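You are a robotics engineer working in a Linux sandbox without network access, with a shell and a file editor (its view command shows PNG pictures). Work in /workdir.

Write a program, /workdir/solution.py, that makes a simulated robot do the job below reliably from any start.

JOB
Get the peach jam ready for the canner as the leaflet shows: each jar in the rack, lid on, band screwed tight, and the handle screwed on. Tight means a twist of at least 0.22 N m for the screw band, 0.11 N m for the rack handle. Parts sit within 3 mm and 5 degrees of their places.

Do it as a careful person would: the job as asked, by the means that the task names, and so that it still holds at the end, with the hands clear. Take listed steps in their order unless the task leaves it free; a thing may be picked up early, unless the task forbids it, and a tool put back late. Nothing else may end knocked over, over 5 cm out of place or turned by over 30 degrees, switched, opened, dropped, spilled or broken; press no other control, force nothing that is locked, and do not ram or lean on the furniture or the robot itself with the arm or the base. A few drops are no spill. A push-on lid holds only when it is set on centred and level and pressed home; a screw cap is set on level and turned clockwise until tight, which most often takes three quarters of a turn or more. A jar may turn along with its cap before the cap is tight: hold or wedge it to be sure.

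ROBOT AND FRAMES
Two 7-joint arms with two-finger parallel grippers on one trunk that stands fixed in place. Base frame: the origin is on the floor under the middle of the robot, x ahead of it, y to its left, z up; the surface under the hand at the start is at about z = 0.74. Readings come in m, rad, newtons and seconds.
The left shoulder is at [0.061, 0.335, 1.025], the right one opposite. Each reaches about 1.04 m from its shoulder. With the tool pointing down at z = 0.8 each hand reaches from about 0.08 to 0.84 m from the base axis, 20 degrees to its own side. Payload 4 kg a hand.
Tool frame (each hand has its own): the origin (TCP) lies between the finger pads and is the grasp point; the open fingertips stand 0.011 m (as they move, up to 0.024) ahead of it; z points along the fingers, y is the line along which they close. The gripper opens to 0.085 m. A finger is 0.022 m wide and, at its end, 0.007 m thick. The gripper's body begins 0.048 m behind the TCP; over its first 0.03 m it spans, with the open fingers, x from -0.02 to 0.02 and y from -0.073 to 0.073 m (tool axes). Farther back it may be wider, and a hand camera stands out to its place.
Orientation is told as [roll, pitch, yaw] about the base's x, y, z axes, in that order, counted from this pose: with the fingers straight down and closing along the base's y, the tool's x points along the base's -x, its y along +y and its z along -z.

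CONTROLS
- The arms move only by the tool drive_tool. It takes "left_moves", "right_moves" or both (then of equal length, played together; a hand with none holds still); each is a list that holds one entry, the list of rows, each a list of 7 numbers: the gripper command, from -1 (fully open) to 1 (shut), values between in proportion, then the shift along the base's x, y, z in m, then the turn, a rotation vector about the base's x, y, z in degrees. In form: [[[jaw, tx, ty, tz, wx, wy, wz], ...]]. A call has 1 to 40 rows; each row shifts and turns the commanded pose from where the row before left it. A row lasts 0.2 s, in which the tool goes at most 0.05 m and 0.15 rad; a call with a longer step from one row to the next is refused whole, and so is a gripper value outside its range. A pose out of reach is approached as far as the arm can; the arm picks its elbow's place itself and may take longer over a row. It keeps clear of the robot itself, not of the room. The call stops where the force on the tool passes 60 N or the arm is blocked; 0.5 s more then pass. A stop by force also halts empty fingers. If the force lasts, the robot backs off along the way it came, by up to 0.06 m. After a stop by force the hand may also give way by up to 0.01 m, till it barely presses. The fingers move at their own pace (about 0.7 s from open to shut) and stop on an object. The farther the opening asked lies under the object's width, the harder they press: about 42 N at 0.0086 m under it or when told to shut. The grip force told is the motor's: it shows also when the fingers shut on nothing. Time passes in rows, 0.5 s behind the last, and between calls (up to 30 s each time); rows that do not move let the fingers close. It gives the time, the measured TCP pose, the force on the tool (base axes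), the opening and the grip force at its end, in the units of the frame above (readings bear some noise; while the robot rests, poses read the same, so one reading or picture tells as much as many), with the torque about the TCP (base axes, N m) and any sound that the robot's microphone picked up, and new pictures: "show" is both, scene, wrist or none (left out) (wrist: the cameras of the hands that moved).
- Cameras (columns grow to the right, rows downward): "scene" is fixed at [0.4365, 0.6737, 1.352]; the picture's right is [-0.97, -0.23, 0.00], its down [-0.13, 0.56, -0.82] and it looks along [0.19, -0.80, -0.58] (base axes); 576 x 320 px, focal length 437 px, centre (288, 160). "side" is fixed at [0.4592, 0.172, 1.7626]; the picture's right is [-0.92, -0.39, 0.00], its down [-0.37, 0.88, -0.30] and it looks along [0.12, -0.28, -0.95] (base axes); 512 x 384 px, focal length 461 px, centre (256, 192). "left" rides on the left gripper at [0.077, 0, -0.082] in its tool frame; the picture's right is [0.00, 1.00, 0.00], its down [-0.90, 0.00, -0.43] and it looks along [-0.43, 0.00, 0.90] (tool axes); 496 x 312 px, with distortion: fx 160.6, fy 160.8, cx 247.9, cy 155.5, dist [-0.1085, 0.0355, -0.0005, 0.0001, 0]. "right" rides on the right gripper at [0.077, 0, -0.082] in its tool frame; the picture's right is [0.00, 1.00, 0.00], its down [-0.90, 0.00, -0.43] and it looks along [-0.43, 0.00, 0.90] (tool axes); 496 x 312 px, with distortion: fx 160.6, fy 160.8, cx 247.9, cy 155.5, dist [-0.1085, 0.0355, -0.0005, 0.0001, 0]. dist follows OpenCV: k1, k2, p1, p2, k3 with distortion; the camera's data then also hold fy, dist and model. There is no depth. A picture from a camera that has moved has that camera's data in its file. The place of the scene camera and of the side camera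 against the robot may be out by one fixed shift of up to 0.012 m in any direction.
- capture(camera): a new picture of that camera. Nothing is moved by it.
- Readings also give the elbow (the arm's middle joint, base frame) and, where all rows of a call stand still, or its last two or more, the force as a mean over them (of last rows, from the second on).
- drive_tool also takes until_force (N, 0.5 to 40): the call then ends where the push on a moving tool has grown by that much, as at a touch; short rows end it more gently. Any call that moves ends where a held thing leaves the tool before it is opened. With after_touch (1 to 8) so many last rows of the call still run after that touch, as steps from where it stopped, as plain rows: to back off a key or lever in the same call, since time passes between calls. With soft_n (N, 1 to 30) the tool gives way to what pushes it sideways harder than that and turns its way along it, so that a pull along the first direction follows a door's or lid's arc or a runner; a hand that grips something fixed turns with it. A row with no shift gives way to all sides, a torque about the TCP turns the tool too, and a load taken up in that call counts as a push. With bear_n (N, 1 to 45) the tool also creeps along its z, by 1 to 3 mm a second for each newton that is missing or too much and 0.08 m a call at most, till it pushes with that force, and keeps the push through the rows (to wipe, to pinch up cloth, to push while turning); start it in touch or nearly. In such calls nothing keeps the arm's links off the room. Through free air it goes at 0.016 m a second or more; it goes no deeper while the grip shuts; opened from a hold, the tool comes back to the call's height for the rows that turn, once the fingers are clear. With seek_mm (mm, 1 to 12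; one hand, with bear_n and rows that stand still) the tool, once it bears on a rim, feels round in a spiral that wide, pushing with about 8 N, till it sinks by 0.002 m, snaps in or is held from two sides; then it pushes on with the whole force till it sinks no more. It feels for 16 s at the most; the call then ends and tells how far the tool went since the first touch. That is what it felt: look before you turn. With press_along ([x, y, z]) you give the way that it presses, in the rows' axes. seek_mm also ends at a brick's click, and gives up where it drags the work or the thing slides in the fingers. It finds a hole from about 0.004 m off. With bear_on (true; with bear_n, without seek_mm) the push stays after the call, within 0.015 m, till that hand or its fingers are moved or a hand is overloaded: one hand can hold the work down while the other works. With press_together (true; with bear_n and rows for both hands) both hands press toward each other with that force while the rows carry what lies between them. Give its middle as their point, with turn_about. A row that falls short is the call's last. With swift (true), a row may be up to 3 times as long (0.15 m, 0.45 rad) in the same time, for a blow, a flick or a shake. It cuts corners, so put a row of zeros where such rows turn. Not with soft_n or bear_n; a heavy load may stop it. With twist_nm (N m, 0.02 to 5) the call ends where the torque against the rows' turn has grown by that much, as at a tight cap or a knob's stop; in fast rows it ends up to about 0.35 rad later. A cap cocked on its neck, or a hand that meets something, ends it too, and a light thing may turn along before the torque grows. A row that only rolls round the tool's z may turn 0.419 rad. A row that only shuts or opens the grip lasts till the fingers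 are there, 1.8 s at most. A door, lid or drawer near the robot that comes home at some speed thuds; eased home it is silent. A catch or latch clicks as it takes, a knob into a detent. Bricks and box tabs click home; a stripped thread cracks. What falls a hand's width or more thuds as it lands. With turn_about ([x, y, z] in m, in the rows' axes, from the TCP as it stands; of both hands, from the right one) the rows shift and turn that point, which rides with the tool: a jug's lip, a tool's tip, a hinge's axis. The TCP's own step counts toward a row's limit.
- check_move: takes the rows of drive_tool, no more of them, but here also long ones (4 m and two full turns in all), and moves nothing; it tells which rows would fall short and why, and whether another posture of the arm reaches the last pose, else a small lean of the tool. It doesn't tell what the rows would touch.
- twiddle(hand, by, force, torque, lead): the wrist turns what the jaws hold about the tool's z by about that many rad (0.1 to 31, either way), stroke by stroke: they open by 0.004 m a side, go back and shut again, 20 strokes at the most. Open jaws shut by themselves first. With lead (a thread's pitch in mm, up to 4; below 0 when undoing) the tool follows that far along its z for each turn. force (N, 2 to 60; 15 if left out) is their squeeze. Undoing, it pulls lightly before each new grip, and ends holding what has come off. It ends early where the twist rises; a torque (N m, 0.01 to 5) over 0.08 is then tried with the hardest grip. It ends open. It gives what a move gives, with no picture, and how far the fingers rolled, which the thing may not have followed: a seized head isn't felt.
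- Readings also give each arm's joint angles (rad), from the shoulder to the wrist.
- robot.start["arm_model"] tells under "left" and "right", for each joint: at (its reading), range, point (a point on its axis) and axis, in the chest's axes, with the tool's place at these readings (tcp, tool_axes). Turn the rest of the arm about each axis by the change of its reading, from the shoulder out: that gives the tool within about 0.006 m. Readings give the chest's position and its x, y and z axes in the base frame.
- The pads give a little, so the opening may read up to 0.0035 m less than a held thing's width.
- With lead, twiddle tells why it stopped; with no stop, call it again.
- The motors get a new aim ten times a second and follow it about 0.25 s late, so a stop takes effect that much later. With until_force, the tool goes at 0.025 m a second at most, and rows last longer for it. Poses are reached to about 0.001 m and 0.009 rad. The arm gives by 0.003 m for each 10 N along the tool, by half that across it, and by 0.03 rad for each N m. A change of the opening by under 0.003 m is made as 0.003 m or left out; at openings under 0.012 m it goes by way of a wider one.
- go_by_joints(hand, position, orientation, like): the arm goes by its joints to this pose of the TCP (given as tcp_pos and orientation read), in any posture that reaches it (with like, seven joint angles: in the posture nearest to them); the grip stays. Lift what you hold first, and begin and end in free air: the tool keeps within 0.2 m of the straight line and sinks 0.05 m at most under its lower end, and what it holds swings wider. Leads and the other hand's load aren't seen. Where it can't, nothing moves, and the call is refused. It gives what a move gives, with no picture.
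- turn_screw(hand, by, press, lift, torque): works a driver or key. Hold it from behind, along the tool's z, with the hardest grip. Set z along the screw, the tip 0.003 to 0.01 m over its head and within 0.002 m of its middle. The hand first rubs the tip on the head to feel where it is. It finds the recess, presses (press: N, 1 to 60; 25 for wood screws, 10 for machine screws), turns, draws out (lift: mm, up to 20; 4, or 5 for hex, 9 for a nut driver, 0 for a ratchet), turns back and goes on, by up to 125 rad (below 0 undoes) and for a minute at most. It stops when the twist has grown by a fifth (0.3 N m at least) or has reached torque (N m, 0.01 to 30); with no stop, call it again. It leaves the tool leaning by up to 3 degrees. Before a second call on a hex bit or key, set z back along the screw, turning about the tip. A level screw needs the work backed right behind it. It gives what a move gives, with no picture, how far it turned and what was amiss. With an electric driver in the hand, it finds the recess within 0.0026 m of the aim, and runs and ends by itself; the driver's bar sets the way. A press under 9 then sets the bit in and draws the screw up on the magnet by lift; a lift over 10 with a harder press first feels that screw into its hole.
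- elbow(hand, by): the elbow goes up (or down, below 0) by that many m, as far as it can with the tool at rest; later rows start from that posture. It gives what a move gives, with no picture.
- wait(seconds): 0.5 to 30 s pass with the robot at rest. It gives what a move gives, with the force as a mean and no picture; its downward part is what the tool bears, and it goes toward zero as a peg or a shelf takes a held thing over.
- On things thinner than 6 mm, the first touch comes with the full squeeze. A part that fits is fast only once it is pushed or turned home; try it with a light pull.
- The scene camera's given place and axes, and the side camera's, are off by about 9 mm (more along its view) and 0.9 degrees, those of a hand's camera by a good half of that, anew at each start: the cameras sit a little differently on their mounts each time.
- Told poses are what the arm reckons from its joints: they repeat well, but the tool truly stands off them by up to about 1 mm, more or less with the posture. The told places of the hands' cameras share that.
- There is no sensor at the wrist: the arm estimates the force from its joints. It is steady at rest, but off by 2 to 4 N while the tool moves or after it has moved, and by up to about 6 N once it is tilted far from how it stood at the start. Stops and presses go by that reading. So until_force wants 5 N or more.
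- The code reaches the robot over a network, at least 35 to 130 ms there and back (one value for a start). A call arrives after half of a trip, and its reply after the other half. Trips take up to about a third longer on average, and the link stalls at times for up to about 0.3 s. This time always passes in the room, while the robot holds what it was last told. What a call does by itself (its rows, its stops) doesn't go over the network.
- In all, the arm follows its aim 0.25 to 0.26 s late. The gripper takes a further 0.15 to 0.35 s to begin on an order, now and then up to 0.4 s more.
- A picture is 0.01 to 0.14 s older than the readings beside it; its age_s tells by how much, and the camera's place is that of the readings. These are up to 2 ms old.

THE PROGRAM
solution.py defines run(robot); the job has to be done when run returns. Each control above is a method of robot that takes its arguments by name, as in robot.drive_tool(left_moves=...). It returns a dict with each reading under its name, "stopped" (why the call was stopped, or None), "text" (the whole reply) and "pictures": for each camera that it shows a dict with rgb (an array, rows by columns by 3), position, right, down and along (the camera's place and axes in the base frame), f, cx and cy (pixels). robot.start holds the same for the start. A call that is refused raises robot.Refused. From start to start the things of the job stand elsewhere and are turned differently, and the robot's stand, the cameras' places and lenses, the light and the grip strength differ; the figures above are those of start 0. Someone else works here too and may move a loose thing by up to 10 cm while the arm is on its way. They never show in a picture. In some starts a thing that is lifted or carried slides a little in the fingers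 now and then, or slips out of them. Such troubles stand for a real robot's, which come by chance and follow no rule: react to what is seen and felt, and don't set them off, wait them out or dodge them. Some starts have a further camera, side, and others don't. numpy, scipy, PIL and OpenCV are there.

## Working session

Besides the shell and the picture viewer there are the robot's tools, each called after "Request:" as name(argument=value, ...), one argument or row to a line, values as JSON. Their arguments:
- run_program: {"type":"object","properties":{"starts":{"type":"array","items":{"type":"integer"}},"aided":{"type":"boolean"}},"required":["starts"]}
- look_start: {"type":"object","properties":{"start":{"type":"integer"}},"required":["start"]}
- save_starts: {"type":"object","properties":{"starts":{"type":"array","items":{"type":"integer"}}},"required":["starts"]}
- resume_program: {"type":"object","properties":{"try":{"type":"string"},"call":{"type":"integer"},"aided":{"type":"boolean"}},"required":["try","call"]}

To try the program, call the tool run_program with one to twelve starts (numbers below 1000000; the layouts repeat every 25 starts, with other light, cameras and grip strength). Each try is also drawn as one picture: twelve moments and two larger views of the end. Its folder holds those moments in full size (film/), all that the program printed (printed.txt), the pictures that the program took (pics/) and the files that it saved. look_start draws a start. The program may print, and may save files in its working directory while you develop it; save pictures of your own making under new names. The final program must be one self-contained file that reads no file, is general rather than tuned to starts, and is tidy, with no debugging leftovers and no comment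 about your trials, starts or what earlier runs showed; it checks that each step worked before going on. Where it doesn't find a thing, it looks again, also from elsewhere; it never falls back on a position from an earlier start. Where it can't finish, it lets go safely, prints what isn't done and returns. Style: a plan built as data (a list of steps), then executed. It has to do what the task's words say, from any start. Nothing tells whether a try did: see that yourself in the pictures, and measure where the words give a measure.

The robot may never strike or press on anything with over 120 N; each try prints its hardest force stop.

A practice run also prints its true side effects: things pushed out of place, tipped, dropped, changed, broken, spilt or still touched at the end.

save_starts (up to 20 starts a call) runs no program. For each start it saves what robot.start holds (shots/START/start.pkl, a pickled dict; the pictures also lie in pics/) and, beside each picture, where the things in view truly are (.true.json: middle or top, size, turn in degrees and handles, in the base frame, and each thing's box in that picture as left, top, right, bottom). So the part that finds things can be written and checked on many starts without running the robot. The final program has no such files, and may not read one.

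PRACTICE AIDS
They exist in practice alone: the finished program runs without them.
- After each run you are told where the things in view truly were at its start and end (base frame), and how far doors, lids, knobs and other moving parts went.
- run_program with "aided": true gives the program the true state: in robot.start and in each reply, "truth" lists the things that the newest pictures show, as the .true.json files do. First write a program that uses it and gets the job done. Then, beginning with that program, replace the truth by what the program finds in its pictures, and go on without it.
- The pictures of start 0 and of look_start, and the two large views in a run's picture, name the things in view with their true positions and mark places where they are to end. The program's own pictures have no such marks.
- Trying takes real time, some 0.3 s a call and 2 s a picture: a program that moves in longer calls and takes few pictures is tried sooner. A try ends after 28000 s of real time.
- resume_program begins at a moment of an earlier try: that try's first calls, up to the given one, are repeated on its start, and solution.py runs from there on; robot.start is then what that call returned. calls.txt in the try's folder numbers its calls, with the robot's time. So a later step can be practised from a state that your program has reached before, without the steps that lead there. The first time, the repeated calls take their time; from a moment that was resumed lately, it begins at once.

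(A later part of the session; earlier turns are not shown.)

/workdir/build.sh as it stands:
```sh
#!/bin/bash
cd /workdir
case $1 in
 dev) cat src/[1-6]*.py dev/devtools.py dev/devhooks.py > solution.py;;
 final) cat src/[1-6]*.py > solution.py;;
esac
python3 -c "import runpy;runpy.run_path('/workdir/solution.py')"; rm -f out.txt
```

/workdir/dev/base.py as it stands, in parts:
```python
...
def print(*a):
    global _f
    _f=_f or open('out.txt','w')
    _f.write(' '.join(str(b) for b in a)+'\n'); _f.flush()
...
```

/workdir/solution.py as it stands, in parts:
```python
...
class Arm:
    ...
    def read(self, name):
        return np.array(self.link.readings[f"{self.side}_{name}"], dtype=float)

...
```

```bash
cd /workdir && cat src/53_lying.py src/54_handle.py; cat dev/drop.py; cat dev/brief.sh
```

```text
# ---------------------------------------------------------------------------
# Taking what lies on its side, and standing a toppled jar up
# ---------------------------------------------------------------------------

SLANT = 40.0
KNOB_THICKNESS = 0.017
KNOB_WIDTH = 0.031
STANDING_SLANTS = (50.0, 40.0, 60.0, 70.0, 80.0, 30.0)
TURNING_SLANTS = (0.0, 15.0, -15.0, 30.0, -30.0)


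@dataclass
class Grasp:
    arm: Arm
    pose: Pose
    width: float

    @classmethod
    def of(cls, arm, part, way, slant=SLANT, flip=1.0, height=HANDLE.grip_height):
        """Coming across the part this way and so far from its foot, with the fingers slanted toward the foot."""
        width = KNOB_WIDTH if height >= KNOB_MIDDLE else part.kind.width
        cos, sin = np.cos(np.radians(slant)), np.sin(np.radians(slant))
        x, z = -flip * (part.axis * cos + way * sin), way * cos - part.axis * sin
        point = part.along(height) - z * (tips_ahead(width) - (0.01 if part.kind is JAR else 0.005))
        return cls(arm, arm.pose_with(point, x, z), width)

    @classmethod
    def of_faces(cls, arm, handle, way, flip):
        """Taking the nearer half of the handle's knob by its faces."""
        point = handle.along(KNOB_MIDDLE) - way * (tips_ahead(KNOB_THICKNESS) + 0.0045)
        return cls(arm, arm.pose_with(point, np.cross(flip * handle.axis, way), way), KNOB_THICKNESS)

    def fits(self, part):
        """Whether the closing fingers meet no other piece of the part first."""
        return clearance(self.pose, self.width + 0.004, part.solids()) > 0.001


def down_across(axis):
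    return unit(np.cross(axis, np.cross(axis, UP)))


def ways_across(part):
    """The directions in which the fingers may come across a part, the better ones first."""
    if part.lean < 20.0:
        return [heading(angle) for angle in sorted(range(-120, 121, 15), key=abs)]
    return [Rotation.from_rotvec(part.axis * roll, degrees=True).apply(down_across(part.axis))
            for roll in sorted(range(-40, 41, 10), key=abs)]


def laying_pose(arm, held, laid):
    """The pose in which a part, held as it is, lies as laid, with the hand over it."""
    def frame(axis, way):
        return np.column_stack([axis, way, np.cross(axis, way)])

    axes = frame(laid.axis, down_across(laid.axis)) @ frame(held.axis, -down_across(held.axis)).T
    return arm.pose_with(laid.foot - axes @ held.foot, axes[:, 0], axes[:, 2])


class Righting(Banding):

    def is_free(self, grasp, but=(), room=0.003):
        """Whether the arm gets its open fingers to this grasp, and away again."""
        pose, opening, solids = grasp.pose, grasp.width + FINGER_ROOM, self.scene.solids(but)
        poses = (pose, pose.backed(0.025), pose.backed(0.055), pose.raised(LIFT))
        return (grasp.arm.reaches(*poses) and clearance(pose, opening, self.scene.floors()) > room / 2
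                and all(clearance(pose, opening, solids) > room for pose in poses))

    def take_with(self, grasp, part):
        arm = self.use(grasp.arm)
        arm.opening = grasp.width + FINGER_ROOM
        self.travel(arm, grasp.pose.backed(0.055))
        self.reach_round(arm, part, grasp.pose.backed(0.035 if part.kind is JAR else 0.025), grasp.pose)
        self.take(arm, part, grasp.width)

    def lay_down(self, arm, laid, pose):
        """Let the load go in this pose, in which it is as laid."""
        self.travel(arm, pose.raised(0.02))
        arm.feel(pose, beyond=0.006 if laid.kind is JAR else 0.002, force=5.0, pace=0.002)
        arm.release()
        self.scene.loose.append(laid)
        arm.go(arm.pose.backed(0.055))

    def plan_move(self, jar, goals, slants, but):
        """A grasp of a toppled jar, the goal to which it can be brought, and the pose that sets it there; or None."""
        def is_clear(arm, pose):
            return (pose.to_base(hand_points(JAR.opening))[:, 2].min() > TRAY_RIM
                    and self.is_free(Grasp(arm, pose, JAR.width), but, room=0.005))

        goals = [goal for goal in goals if room_around(goal.points(), self.scene.solids(but), 0.006) >= 0.006]
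        for arm, way, slant, flip in product(self.arms_for(jar.foot), ways_across(jar), slants, (1.0, -1.0)):
            grasp = Grasp.of(arm, jar, way, slant, flip, JAR_MIDDLE)
            held = jar.in_tool(grasp.pose)
            yaws = sorted(arm.yaws, key=lambda yaw: abs(yaw - grasp.pose.yaw))
            for goal in goals if is_clear(arm, grasp.pose) else ():
                poses = [laying_pose(arm, held, goal)] if goal.lean else [held.upright_at(goal.foot, y) for y in yaws]
                pose = next((pose for pose in poses if is_clear(arm, pose)), None)
                if pose:
                    return grasp, goal, pose
        return None

    def plan_righting(self, jar):
        """A move that stands a toppled jar on the tray, or else one that lays it so that it can be; or None."""
        stands = [Part(JAR, foot) for foot in self.scene.stands]
        move = self.plan_move(jar, stands, STANDING_SLANTS, [jar])
        for direction, stand in product((180.0, 135.0, 225.0, 90.0, 270.0), stands):
            laid = Part(JAR, stand.along(JAR.width / 2) - JAR_MIDDLE * heading(direction), heading(direction))
            if move is None and self.plan_move(laid, stands, STANDING_SLANTS[:2], [jar]):
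                move = self.plan_move(jar, [laid], TURNING_SLANTS, [jar])
        return move

    def see_fallen(self, jar):
        """A fallen jar, measured from close by and from several sides."""
        scene, middle = self.scene, jar.along(JAR_MIDDLE)
        arm = self.use(self.arms_for(middle)[0])
        arm.opening = MAX_OPENING
        views = [self.look_from(arm, looking_at(middle, yaw * arm.sign, tilt, 0.19))
                 for yaw, tilt in ((270.0, 0.0), (210.0, -5.0), (180.0, STRAIGHT_DOWN), (150.0, -5.0), (90.0, 0.0))]
        scene.loose.remove(jar)
        seen = fit_toppled(scene.without_jars(views), middle)
        if seen:
            jar = fit_leaning(views, seen) if seen.lean < 30.0 else seen
        elif jar.lean:
            raise Trouble("the fallen jar is not where it was")
        scene.loose.append(jar)
        return jar

    def stand_up(self, jar):
        """Measure a fallen jar; if it has toppled and there is room to do so, stand it on the tray."""
        for _ in range(3):
            jar = self.see_fallen(jar)
            move = self.plan_righting(jar) if jar in self.scene.toppled() else None
            if move is None:
                return
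            grasp, laid, pose = move
            self.take_with(grasp, jar)
            self.lay_down(grasp.arm, laid, pose)
            if laid not in self.scene.toppled():
                return
            jar = laid

    def place_jar(self, slot):
        """Fill this place of the rack. While a toppled jar blocks it, fill others, which makes room on the tray."""
        scene = self.scene
        scene.stands = scene.stands or [jar.foot for jar in scene.parts(JAR)]
        while not scene.stacks[slot]:
            for jar in scene.fallen():
                self.stand_up(jar)
            free = [place for place in range(4) if not scene.stacks[place] and scene.room_at(place) > 0.005]
            if not free:
                raise Trouble("a toppled jar blocks the rack")
            self.fill(slot if slot in free else max(free, key=scene.room_at), JAR)


# ---------------------------------------------------------------------------
# Screwing the handle on
# ---------------------------------------------------------------------------

LYING_RISE = 3.3
HANDLE_TWIST = 0.2    # N m
LEAST_ROLL = 14.0     # rad
TIPPINGS = (0.0, 5.0, -5.0, 0.0, 10.0, -10.0)
SOCKET_DEPTHS = (0.0062, 0.0105)    # between these it has taken the stud; a socket beside the stud sinks farther
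KNOB_GRIP = HANDLE.seat + HANDLE.height + 0.006


class Job(Righting):

    def mounting_pose(self, arm, held):
        """The best pose that stands the held handle on the rack's stud; or None."""
        poses = [held.upright_at(at_height(self.scene.rack.centre, HANDLE.seat), yaw) for yaw in arm.yaws]
        poses = [pose for pose in poses if arm.reaches(pose.backed(0.06), pose.raised(0.09))]
        return self.best_pose(arm, poses, HANDLE.opening, self.scene.solids(), arm.sign * 30.0)

    def grasp_to_mount(self, handle, but=()):
        """A grasp with which the handle can be stood on the stud; or None."""
        for arm, way in product(self.arms_for(handle.foot), ways_across(handle)):
            grasp = Grasp.of(arm, handle, way)
            if self.is_free(grasp, [handle, *but]) and self.mounting_pose(arm, handle.in_tool(grasp.pose)):
                return grasp
        return None

    def grasp_to_move(self, handle):
        """A grasp with which the handle can be laid down elsewhere, by the knob's faces only if need be; or None."""
        handy, others = self.places_to_lay([handle])
        comings = list(product(ways_across(handle), self.arms_for(handle.foot), (1.0, -1.0)))
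        slants = sorted(range(-40, 41, 10), key=abs)
        firm = [Grasp.of(arm, handle, way, slant, flip, height)
                for heights in ((0.062, 0.048, 0.076, 0.034), (KNOB_MIDDLE + 0.001,))
                for (way, arm, flip), slant, height in product(comings, slants, heights)]
        weak = [Grasp.of_faces(arm, handle, way, flip) for way, arm, flip in comings if handle.lean > 20.0]
        wishes = ((0.005, handy[:3]), (0.005, handy), (0.005, others), (0.002, handy + others))
        for grasps, (room, places) in product((firm, weak), wishes):
            for grasp in grasps:
                if (self.is_free(grasp, [handle], room) and grasp.fits(handle)
                        and self.first_to_lay(grasp.arm, handle.in_tool(grasp.pose), grasp.width, places, [handle])):
                    return grasp
        return None

    def places_to_lay(self, but=()):
        """Where the handle would lie free on the board: the places where it is then easy to take, and the others."""
        scene, handy, others = self.scene, [], []
        spots = [scene.board.cell(*cell) for cell in ((-0.5, -1.0), (0.0, -0.8), (0.9, 0.2))] if scene.board else []
        for direction, spot in product((180.0, 200.0, 160.0, 225.0, 135.0, 260.0, 100.0, 0.0, 315.0, 45.0), spots):
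            axis = unit(heading(direction) + UP * np.tan(np.radians(LYING_RISE)))
            laid = Part(HANDLE, at_height(spot - axis * HANDLE.grip_height, BOARD_FLOOR + 0.01), axis)
            if room_around(laid.points(), scene.solids(but), 0.006) >= 0.006:
                grasp = self.grasp_to_mount(laid, but)
                (handy if grasp and grasp.arm is self.arms_for(spot)[0] else others).append(laid)
        return handy, others

    def first_to_lay(self, arm, held, width, places, but=()):
        """The first of the places in which this arm can lay the held handle; or None."""
        free = (laid for laid in places if self.is_free(Grasp(arm, laying_pose(arm, held, laid), width), but))
        return next(free, None)

    def see_handle(self):
        """The loose handle, measured from close by."""
        if not self.scene.parts(HANDLE):
            raise Trouble("the handle is not to be seen")
        handle = self.scene.parts(HANDLE)[0]
        middle = handle.top if handle.lean < 20.0 else handle.along(HANDLE.grip_height)
        for view in self.views_over(self.arms_for(handle.foot)[0], middle, 0.18):
            seen = locate_handle(view, handle, self.scene)
            if seen:
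                handle.foot, handle.axis = seen.foot, seen.axis
                return handle
        raise Trouble("the handle is not where it was")

    def lay_handle_down(self, arm):
        laid = self.first_to_lay(arm, arm.load, arm.load_width, chain(*self.places_to_lay()))
        if laid is None:
            raise Trouble("there is no room to lay the handle down")
        self.lay_down(arm, laid, laying_pose(arm, arm.load, laid))

    def ready_handle(self):
        """See that the handle lies well away from the rack and the right way round. Tells it and how to take it."""
        for _ in range(4):
            handle = self.see_handle()
            in_the_way = min(apart(end, self.scene.rack.centre) for end in (handle.foot, handle.top)) < 0.19
            final = self.grasp_to_mount(handle)
            first = self.grasp_to_move(handle) if in_the_way or final is None else None
            if first is None and final is None:
                raise Trouble("no hand gets at the handle")
            if first is None:
                return handle, final
            self.take_with(first, handle)
            self.lay_handle_down(first.arm)
        raise Trouble("the handle does not lie as it should")

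    def mount_handle(self):
        """Stand the handle on the rack's stud, allowing for its having tipped in the fingers."""
        scene = self.scene
        self.look_over_rack(self.arms_at_hand()[0])
        handle, grasp = self.ready_handle()
        arm = grasp.arm
        self.take_with(grasp, handle)
        for tipping in TIPPINGS:
            held = nudged(arm.load, HANDLE.grip_height, 0.0, [0.0, tipping, 0.0])
            pose = self.mounting_pose(arm, held)
            if pose is None:
                continue
            pose = pose.raised(STUD_TOP - HANDLE.seat)
            self.travel(arm, pose.raised(0.08))
            if self.feel_for_stud(arm, pose):
                arm.release()
                scene.mounted.append(Part(HANDLE, at_height(scene.rack.centre, HANDLE.seat)))
                arm.go(arm.pose.backed(0.06))
                return self.rest(arm)
            arm.follow(between(arm.pose, arm.pose.raised(0.02), shift=0.005))
        raise Trouble("the handle does not go onto the stud")

    @staticmethod
    def feel_for_stud(arm, pose):
        """Rest the socket's rim on the stud, then feel for the hole. Tells whether it has sunk as far as it should."""
        aside = pose.shifted(0.0065 * pose.axes[:, 1])
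        arm.go_exactly(aside.raised(0.015))
        arm.feel(aside, beyond=0.008, force=5.0, pace=0.002)
        arm.press()
        on_rim = arm.pose.point[2]
        arm.go(aside.raised_to(on_rim).raised(0.005))
        arm.go_exactly(pose.raised_to(on_rim).raised(0.004))
        arm.feel(pose.raised(on_rim - pose.point[2]), beyond=0.007, force=5.0, pace=0.002)
        arm.press()
        if on_rim - arm.pose.point[2] < SOCKET_DEPTHS[0]:
            arm.press(seek_mm=5.0)
        arm.check_load()
        return SOCKET_DEPTHS[0] < on_rim - arm.pose.point[2] < SOCKET_DEPTHS[1]

    def look_over_rack(self, arm):
        """Measure the rack from above. Tells the picture in which it was seen."""
        for view in self.views_over(arm, self.scene.rack.centre, 0.27):
            rack = track_rack(view, self.scene.rack)
            if rack:
                self.scene.move_rack(rack)
                return view
        raise Trouble("the rack is not where it was")

    def screw_handle(self):
        scene = self.scene
        if not scene.mounted:
            self.mount_handle()
        arm = self.arms_for(scene.rack.centre)[0]
        if measure(self.look_over_rack(arm), scene.mounted[0], within=0.012) is None:
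            scene.mounted.clear()
            raise Trouble("the handle does not stand on the stud")
        arm.opening = 0.052
        pose = Pose(at_height(scene.rack.centre, KNOB_GRIP), arm.sign * MIDDLE_YAW)
        self.travel(arm, pose.raised(0.035))
        self.reach_round(arm, scene.mounted[0], pose.raised(0.025), pose)
        tight = self.turn_knob(arm)
        arm.go(arm.pose.raised(0.04))
        if not tight:
            raise Trouble("the handle does not get tight")

    def turn_knob(self, arm):
        """Tells whether the twist has risen at the end of the thread, or twice running."""
        rolled, stops = 0.0, 0
        for _ in range(6):
            reply = arm.call("twiddle", arm.pose.yaw, hand=arm.side, by=2.0 if stops else 8.0, force=15.0,
                             torque=HANDLE_TWIST, lead=1.0)
            rolled += float(reply["fingers rolled"])
            stops = stops + 1 if "torque asked" in (reply["stopped"] or "") else 0
            if stops >= (1 if rolled > LEAST_ROLL else 2):
                return True
        return False

    def put_back(self, arm):
        """Set a held part down where it came from, or the handle where it is easy to take."""
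        if arm.load.kind is HANDLE:
            return self.lay_handle_down(arm)
        self.travel(arm, arm.taken_at.raised(0.02))
        arm.feel(arm.taken_at, beyond=0.004, force=5.0, pace=0.002)
        self.scene.loose.append(arm.load.in_base(arm.pose))
        arm.load = None

    def let_go(self):
        """Set down what is held, open the fingers and draw the hands back, the upper one first."""
        for arm in sorted((self.left, self.right), key=lambda arm: -arm.pose.point[2]):
            if arm.load and arm.holds(arm.load_width):
                arm.go(arm.pose.raised(0.02))
                self.put_back(arm)
            arm.load = None
            arm.grip(min(max(arm.opening, arm.width + 0.01), MAX_OPENING))
            if arm.pose.point[2] < 0.9:
                arm.follow(between(arm.pose, arm.within_reach(arm.pose.backed(0.06)), shift=0.015))

    def recover(self):
        self.let_go()
        for arm in self.arms_at_hand():
            self.rest(arm)
        if self.scene.rack:
            self.find_rack()
        if self.slot_in_work is not None:
            self.review(self.slot_in_work)
        if self.surveyed:
            self.survey()

    def finish(self):
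        self.let_go()
        for arm in self.arms_at_hand():
            self.rest(arm)


# ---- practice only: let each jar fall once on its way ----
STOP_AT = 11; MAX_TROUBLES = 12
DROPPED = set(); _rng = [None]
_follow = Arm.follow
def _jars(arm):
    T = [t for c in ('scene',) for t in arm.link.call('capture', camera=c).get('truth') or [] if 'jam jar' in t['name']]
    return T
def _drop_follow(self, poses, **options):
    names = []; f = sys._getframe(1)
    while f: names.append(f.f_code.co_name); f = f.f_back
    if not (self.load and self.load.kind is JAR and 'bring_to_seat' in names and 'travel' in names and STEP[0] not in DROPPED):
        return _follow(self, poses, **options)
    if _rng[0] is None: _rng[0] = np.random.default_rng(int(abs(JOB[0].scene.rack.centre[1]) * 1e6) + 0)
    seat = JOB[0].seat_of(JAR, JOB[0].slot_in_work)
    if not hasattr(self, 'fall') or self.fall[0] != STEP[0]: self.fall = (STEP[0], _rng[0].uniform(0.1, 0.95) * apart(self.pose.point, seat))
    k = next((i for i, p in enumerate(poses) if apart(p.point, seat) < self.fall[1]), None)
    if k is None: return _follow(self, poses, **options)
    DROPPED.add(STEP[0])
    P = [self.pose, *poses[:k + 2]]
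    jaw = lambda o: float(np.clip(1.0 - 2.0 * o / MAX_OPENING, -1.0, 1.0))
    rows = [[jaw(0.062 if i >= k else self.opening), *(b.point - a.point).tolist(), *Rotation.from_matrix(b.axes @ a.axes.T).as_rotvec(degrees=True).tolist()] for i, (a, b) in enumerate(zip(P, P[1:]))]
    self.call('drive_tool', (P[0].yaw + P[-1].yaw) / 2, **{self.side + '_moves': [rows]})
    foot = self.pose.to_base(self.load.foot); self.opening = 0.062
    heard = self.link.call('wait', seconds=6.0)['text']
    T = _jars(self); known = JOB[0].scene.parts(JAR) + [s[0] for s in JOB[0].scene.stacks if s]
    new = [t for t in T if all(apart(t['centre'], p.foot) > 0.004 for p in known)]
    log('DROP', STEP[0][:24], 'foot z %.3f' % foot[2], 'off rack %.3f' % apart(foot, JOB[0].scene.rack.centre), 'crash' * ('crash' in heard), [(mm(np.array(t['centre']) - at_height(foot, TABLE)), t['tilt']) for t in new])
    if any(t['centre'][2] < 0.5 for t in T) or 'crash' in heard: raise SystemExit
    self.load = None
    raise Trouble('the jar was dropped for practice')
Arm.follow = _drop_follow
_sf = Righting.see_fallen
def _dev_sf(self, jar):
    s = _sf(self, jar); t = _near(_jars(self.left), 'jar', s.along(0.031))
    log('FALLEN', 'kept' * (s is jar), 'lean %.0f' % s.lean, t and (t['tilt'], mm(s.along(0.031) - t['centre']))); return s
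Righting.see_fallen = _dev_sf
_ss = Stacking.see_seat
def _dev_ss(self, arm, slot, lookout):
    z = []; g = arm.go
    def go(*a): z.extend(p.to_base(arm.load.foot)[2] for p in a); g(*a)
    arm.go = go
    try: r = _ss(self, arm, slot, lookout)
    finally: del arm.go
    log('CARRY', slot, r, 'top %.3f end %.3f' % (max(z), z[-1])); return r
Stacking.see_seat = _dev_ss
#!/bin/bash
# brief.sh RUN FROM_STEP TO_STEP
awk -v a=$2 -v b=$3 '/^== /{n=$2} n>=a && n<=b' /workdir/runs/$1/out.txt | cut -c1-${4:-200}
```

```bash
cd /workdir && ./build.sh dev && cat dev/drop.py >> solution.py && awk 'length>120{print FILENAME": "FNR}' src/*.py; python3 -m pyflakes --version 2>/dev/null; ls runs | tail -5
```

```text
049_start1
049_start16
049_start18
049_start5
049_start7
```

Request:
run_program(
  starts=[18,7,11],
  aided=true,
)

```text
start 18: the program ran to its end; ended at 795 s after 459 calls; force stops 0; side effects: none; picture: runs/050_start18/film.png
truly, at the start (base frame, m): small canning rack middle [0.707, 0.141, 0.757], turned -77.0 degrees; little peach jam jar middle [0.696, 0.441, 0.775], turned -89.0 degrees; flat canning lid middle [0.607, -0.039, 0.763], turned -91.0 degrees; little peach jam jar middle [0.697, 0.351, 0.775], turned -89.0 degrees; flat canning lid middle [0.606, -0.117, 0.763], turned -91.0 degrees; little peach jam jar middle [0.605, 0.44, 0.775], turned -89.0 degrees; flat canning lid middle [0.685, -0.039, 0.763], turned -91.0 degrees; little peach jam jar middle [0.606, 0.349, 0.775], turned -89.0 degrees; flat canning lid middle [0.684, -0.117, 0.763], turned -91.0 degrees; screw band middle [0.505, -0.154, 0.747], turned -78.0 degrees; screw band middle [0.683, -0.195, 0.755], turned -91.0 degrees; screw band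 middle [0.763, -0.04, 0.755], turned -91.0 degrees; screw band middle [0.762, -0.118, 0.755], turned -91.0 degrees; rack handle middle [0.761, -0.196, 0.805], turned -91.0 degrees; blue enamel jar tray middle [0.651, 0.395, 0.745], turned -89.0 degrees; lid drying board middle [0.684, -0.117, 0.753], turned -91.0 degrees
truly, at the end (base frame, m): small canning rack middle [0.644, 0.183, 0.757], turned -78.0 degrees; little peach jam jar middle [0.594, 0.216, 0.78], turned 32.0 degrees; flat canning lid middle [0.607, -0.039, 0.763], turned -91.0 degrees; little peach jam jar middle [0.693, 0.15, 0.78], turned -79.0 degrees; flat canning lid middle [0.606, -0.117, 0.763], turned -91.0 degrees; little peach jam jar middle [0.677, 0.232, 0.78], turned -88.0 degrees; flat canning lid middle [0.685, -0.039, 0.763], turned -91.0 degrees; little peach jam jar middle [0.612, 0.134, 0.78], turned -74.0 degrees; flat canning lid middle [0.684, -0.117, 0.763], turned -91.0 degrees; screw band middle [0.505, -0.154, 0.747], turned -78.0 degrees; screw band middle [0.683, -0.195, 0.755], turned -91.0 degrees; screw band middle [0.763, -0.04, 0.755], turned -91.0 degrees; screw band middle [0.762, -0.118, 0.755], turned -91.0 degrees; rack handle middle [0.761, -0.196, 0.805], turned -91.0 degrees; blue enamel jar tray middle [0.651, 0.396, 0.745], turned -89.0 degrees; water bottle middle [0.65, 0.86, 0.906], turned 90.0 degrees
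Trouble in 'set the far right jar in the rack': the jar was dropped for practice.
Trouble in 'set the near right jar in the rack': the jar was dropped for practice.
Trouble in 'set the far left jar in the rack': the jar was dropped for practice.
Trouble in 'set the near left jar in the rack': the jar was dropped for practice.
The jars are ready for the canner.

start 7: the program ran to its end; ended at 829 s after 454 calls; force stops 0; side effects: none; picture: runs/050_start7/film.png
truly, at the start (base frame, m): small canning rack middle [0.623, 0.023, 0.757], turned -95.0 degrees; little peach jam jar middle [0.6, 0.295, 0.775], turned -90.0 degrees; flat canning lid middle [0.487, -0.172, 0.763], turned -90.0 degrees; little peach jam jar middle [0.6, 0.205, 0.775], turned -90.0 degrees; flat canning lid middle [0.487, -0.25, 0.763], turned -90.0 degrees; little peach jam jar middle [0.51, 0.295, 0.775], turned -90.0 degrees; flat canning lid middle [0.565, -0.172, 0.763], turned -90.0 degrees; little peach jam jar middle [0.51, 0.205, 0.775], turned -90.0 degrees; flat canning lid middle [0.565, -0.25, 0.763], turned -90.0 degrees; screw band middle [0.665, -0.408, 0.747], turned -77.0 degrees; screw band middle [0.545, -0.341, 0.755], turned -72.0 degrees; screw band middle [0.643, -0.172, 0.755], turned -90.0 degrees; screw band middle [0.643, -0.25, 0.755], turned -90.0 degrees; rack handle middle [0.711, -0.272, 0.758], turned 46.0 degrees; lid drying board middle [0.565, -0.25, 0.753], turned -90.0 degrees; blue enamel jar tray middle [0.555, 0.25, 0.745], turned -90.0 degrees
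truly, at the end (base frame, m): small canning rack middle [0.622, 0.024, 0.757], turned -94.0 degrees; little peach jam jar middle [0.666, 0.062, 0.78], turned -98.0 degrees; flat canning lid middle [0.487, -0.172, 0.763], turned -90.0 degrees; little peach jam jar middle [0.661, -0.021, 0.78], turned -23.0 degrees; flat canning lid middle [0.487, -0.25, 0.763], turned -90.0 degrees; little peach jam jar middle [0.583, 0.07, 0.78], turned -34.0 degrees; flat canning lid middle [0.565, -0.172, 0.763], turned -90.0 degrees; little peach jam jar middle [0.577, -0.014, 0.78], turned 131.0 degrees; flat canning lid middle [0.565, -0.25, 0.763], turned -90.0 degrees; screw band middle [0.665, -0.408, 0.747], turned -77.0 degrees; screw band middle [0.545, -0.341, 0.755], turned -72.0 degrees; screw band middle [0.643, -0.172, 0.755], turned -90.0 degrees; screw band middle [0.643, -0.25, 0.755], turned -90.0 degrees; rack handle middle [0.711, -0.272, 0.758], turned 46.0 degrees; water bottle middle [0.55, 0.71, 0.906], turned 90.0 degrees; blue enamel jar tray middle [0.555, 0.25, 0.745], turned -90.0 degrees
Trouble in 'set the far right jar in the rack': the jar was dropped for practice.
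Trouble in 'set the near right jar in the rack': the jar was dropped for practice.
Trouble in 'set the far left jar in the rack': the jar was dropped for practice.
Trouble in 'set the far left jar in the rack': the jar has slipped from the left hand.
Trouble in 'set the near left jar in the rack': the jar was dropped for practice.
The jars are ready for the canner.

start 11: the program ran to its end; ended at 668 s after 395 calls; force stops 0; side effects: none; picture: runs/050_start11/film.png
truly, at the start (base frame, m): small canning rack middle [0.716, 0.145, 0.757], turned -94.0 degrees; little peach jam jar middle [0.683, 0.449, 0.775], turned -85.0 degrees; flat canning lid middle [0.587, -0.022, 0.763], turned -90.0 degrees; little peach jam jar middle [0.691, 0.358, 0.775], turned -85.0 degrees; flat canning lid middle [0.587, -0.1, 0.763], turned -90.0 degrees; little peach jam jar middle [0.593, 0.441, 0.775], turned -85.0 degrees; flat canning lid middle [0.665, -0.022, 0.763], turned -90.0 degrees; little peach jam jar middle [0.601, 0.35, 0.775], turned -85.0 degrees; flat canning lid middle [0.665, -0.1, 0.763], turned -90.0 degrees; screw band middle [0.498, -0.169, 0.747], turned 68.0 degrees; screw band middle [0.665, -0.178, 0.755], turned -90.0 degrees; screw band middle [0.743, -0.022, 0.755], turned -90.0 degrees; screw band middle [0.743, -0.1, 0.755], turned -90.0 degrees; rack handle middle [0.742, -0.199, 0.757], turned -126.0 degrees; lid drying board middle [0.665, -0.1, 0.753], turned -90.0 degrees; blue enamel jar tray middle [0.642, 0.4, 0.745], turned -85.0 degrees
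truly, at the end (base frame, m): small canning rack middle [0.681, 0.145, 0.757], turned -90.0 degrees; little peach jam jar middle [0.723, 0.187, 0.78], turned 179.0 degrees; flat canning lid middle [0.587, -0.022, 0.763], turned -90.0 degrees; little peach jam jar middle [0.723, 0.102, 0.78], turned -125.0 degrees; flat canning lid middle [0.587, -0.1, 0.763], turned -90.0 degrees; little peach jam jar middle [0.64, 0.186, 0.78], turned -103.0 degrees; flat canning lid middle [0.665, -0.022, 0.763], turned -90.0 degrees; little peach jam jar middle [0.638, 0.102, 0.78], turned -116.0 degrees; flat canning lid middle [0.665, -0.1, 0.763], turned -90.0 degrees; screw band middle [0.498, -0.169, 0.747], turned 68.0 degrees; screw band middle [0.665, -0.178, 0.755], turned -90.0 degrees; screw band middle [0.743, -0.022, 0.755], turned -90.0 degrees; screw band middle [0.743, -0.1, 0.755], turned -90.0 degrees; rack handle middle [0.742, -0.199, 0.757], turned -126.0 degrees; blue enamel jar tray middle [0.642, 0.4, 0.745], turned -85.0 degrees; lid middle [0.65, 0.86, 1.01], turned 90.0 degrees
Trouble in 'set the far right jar in the rack': the jar was dropped for practice.
Trouble in 'set the near right jar in the rack': the jar was dropped for practice.
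Trouble in 'set the far left jar in the rack': the jar was dropped for practice.
Trouble in 'set the near left jar in the rack': the jar was dropped for practice.
The jars are ready for the canner.
```

```bash
cd /workdir && ./build.sh final && rm -rf src_bak51 && cp -r src src_bak51 && cp solution.py /tmp/final51.py && md5sum solution.py && wc -l solution.py && python3 - <<'E'
import ast,re
s=open('/workdir/solution.py').read()
t=ast.parse(s)
names=set()
for n in ast.walk(t):
    if isinstance(n,(ast.FunctionDef,ast.ClassDef)): names.add(n.name)
for n in t.body:
    if isinstance(n,ast.Assign):
        for x in n.targets:
            if isinstance(x,ast.Name): names.add(x.id)
print([n for n in names if len(re.findall(r'\b'+n+r'\b',s))<2])
print([l for l in s.splitlines() if re.search(r'truth|open\(|debug|TODO|start \d|trial',l)])
E
```

```text
ba8fa0616c1187b120b83207cfad38fd  solution.py
2452 solution.py
[]
[]
```

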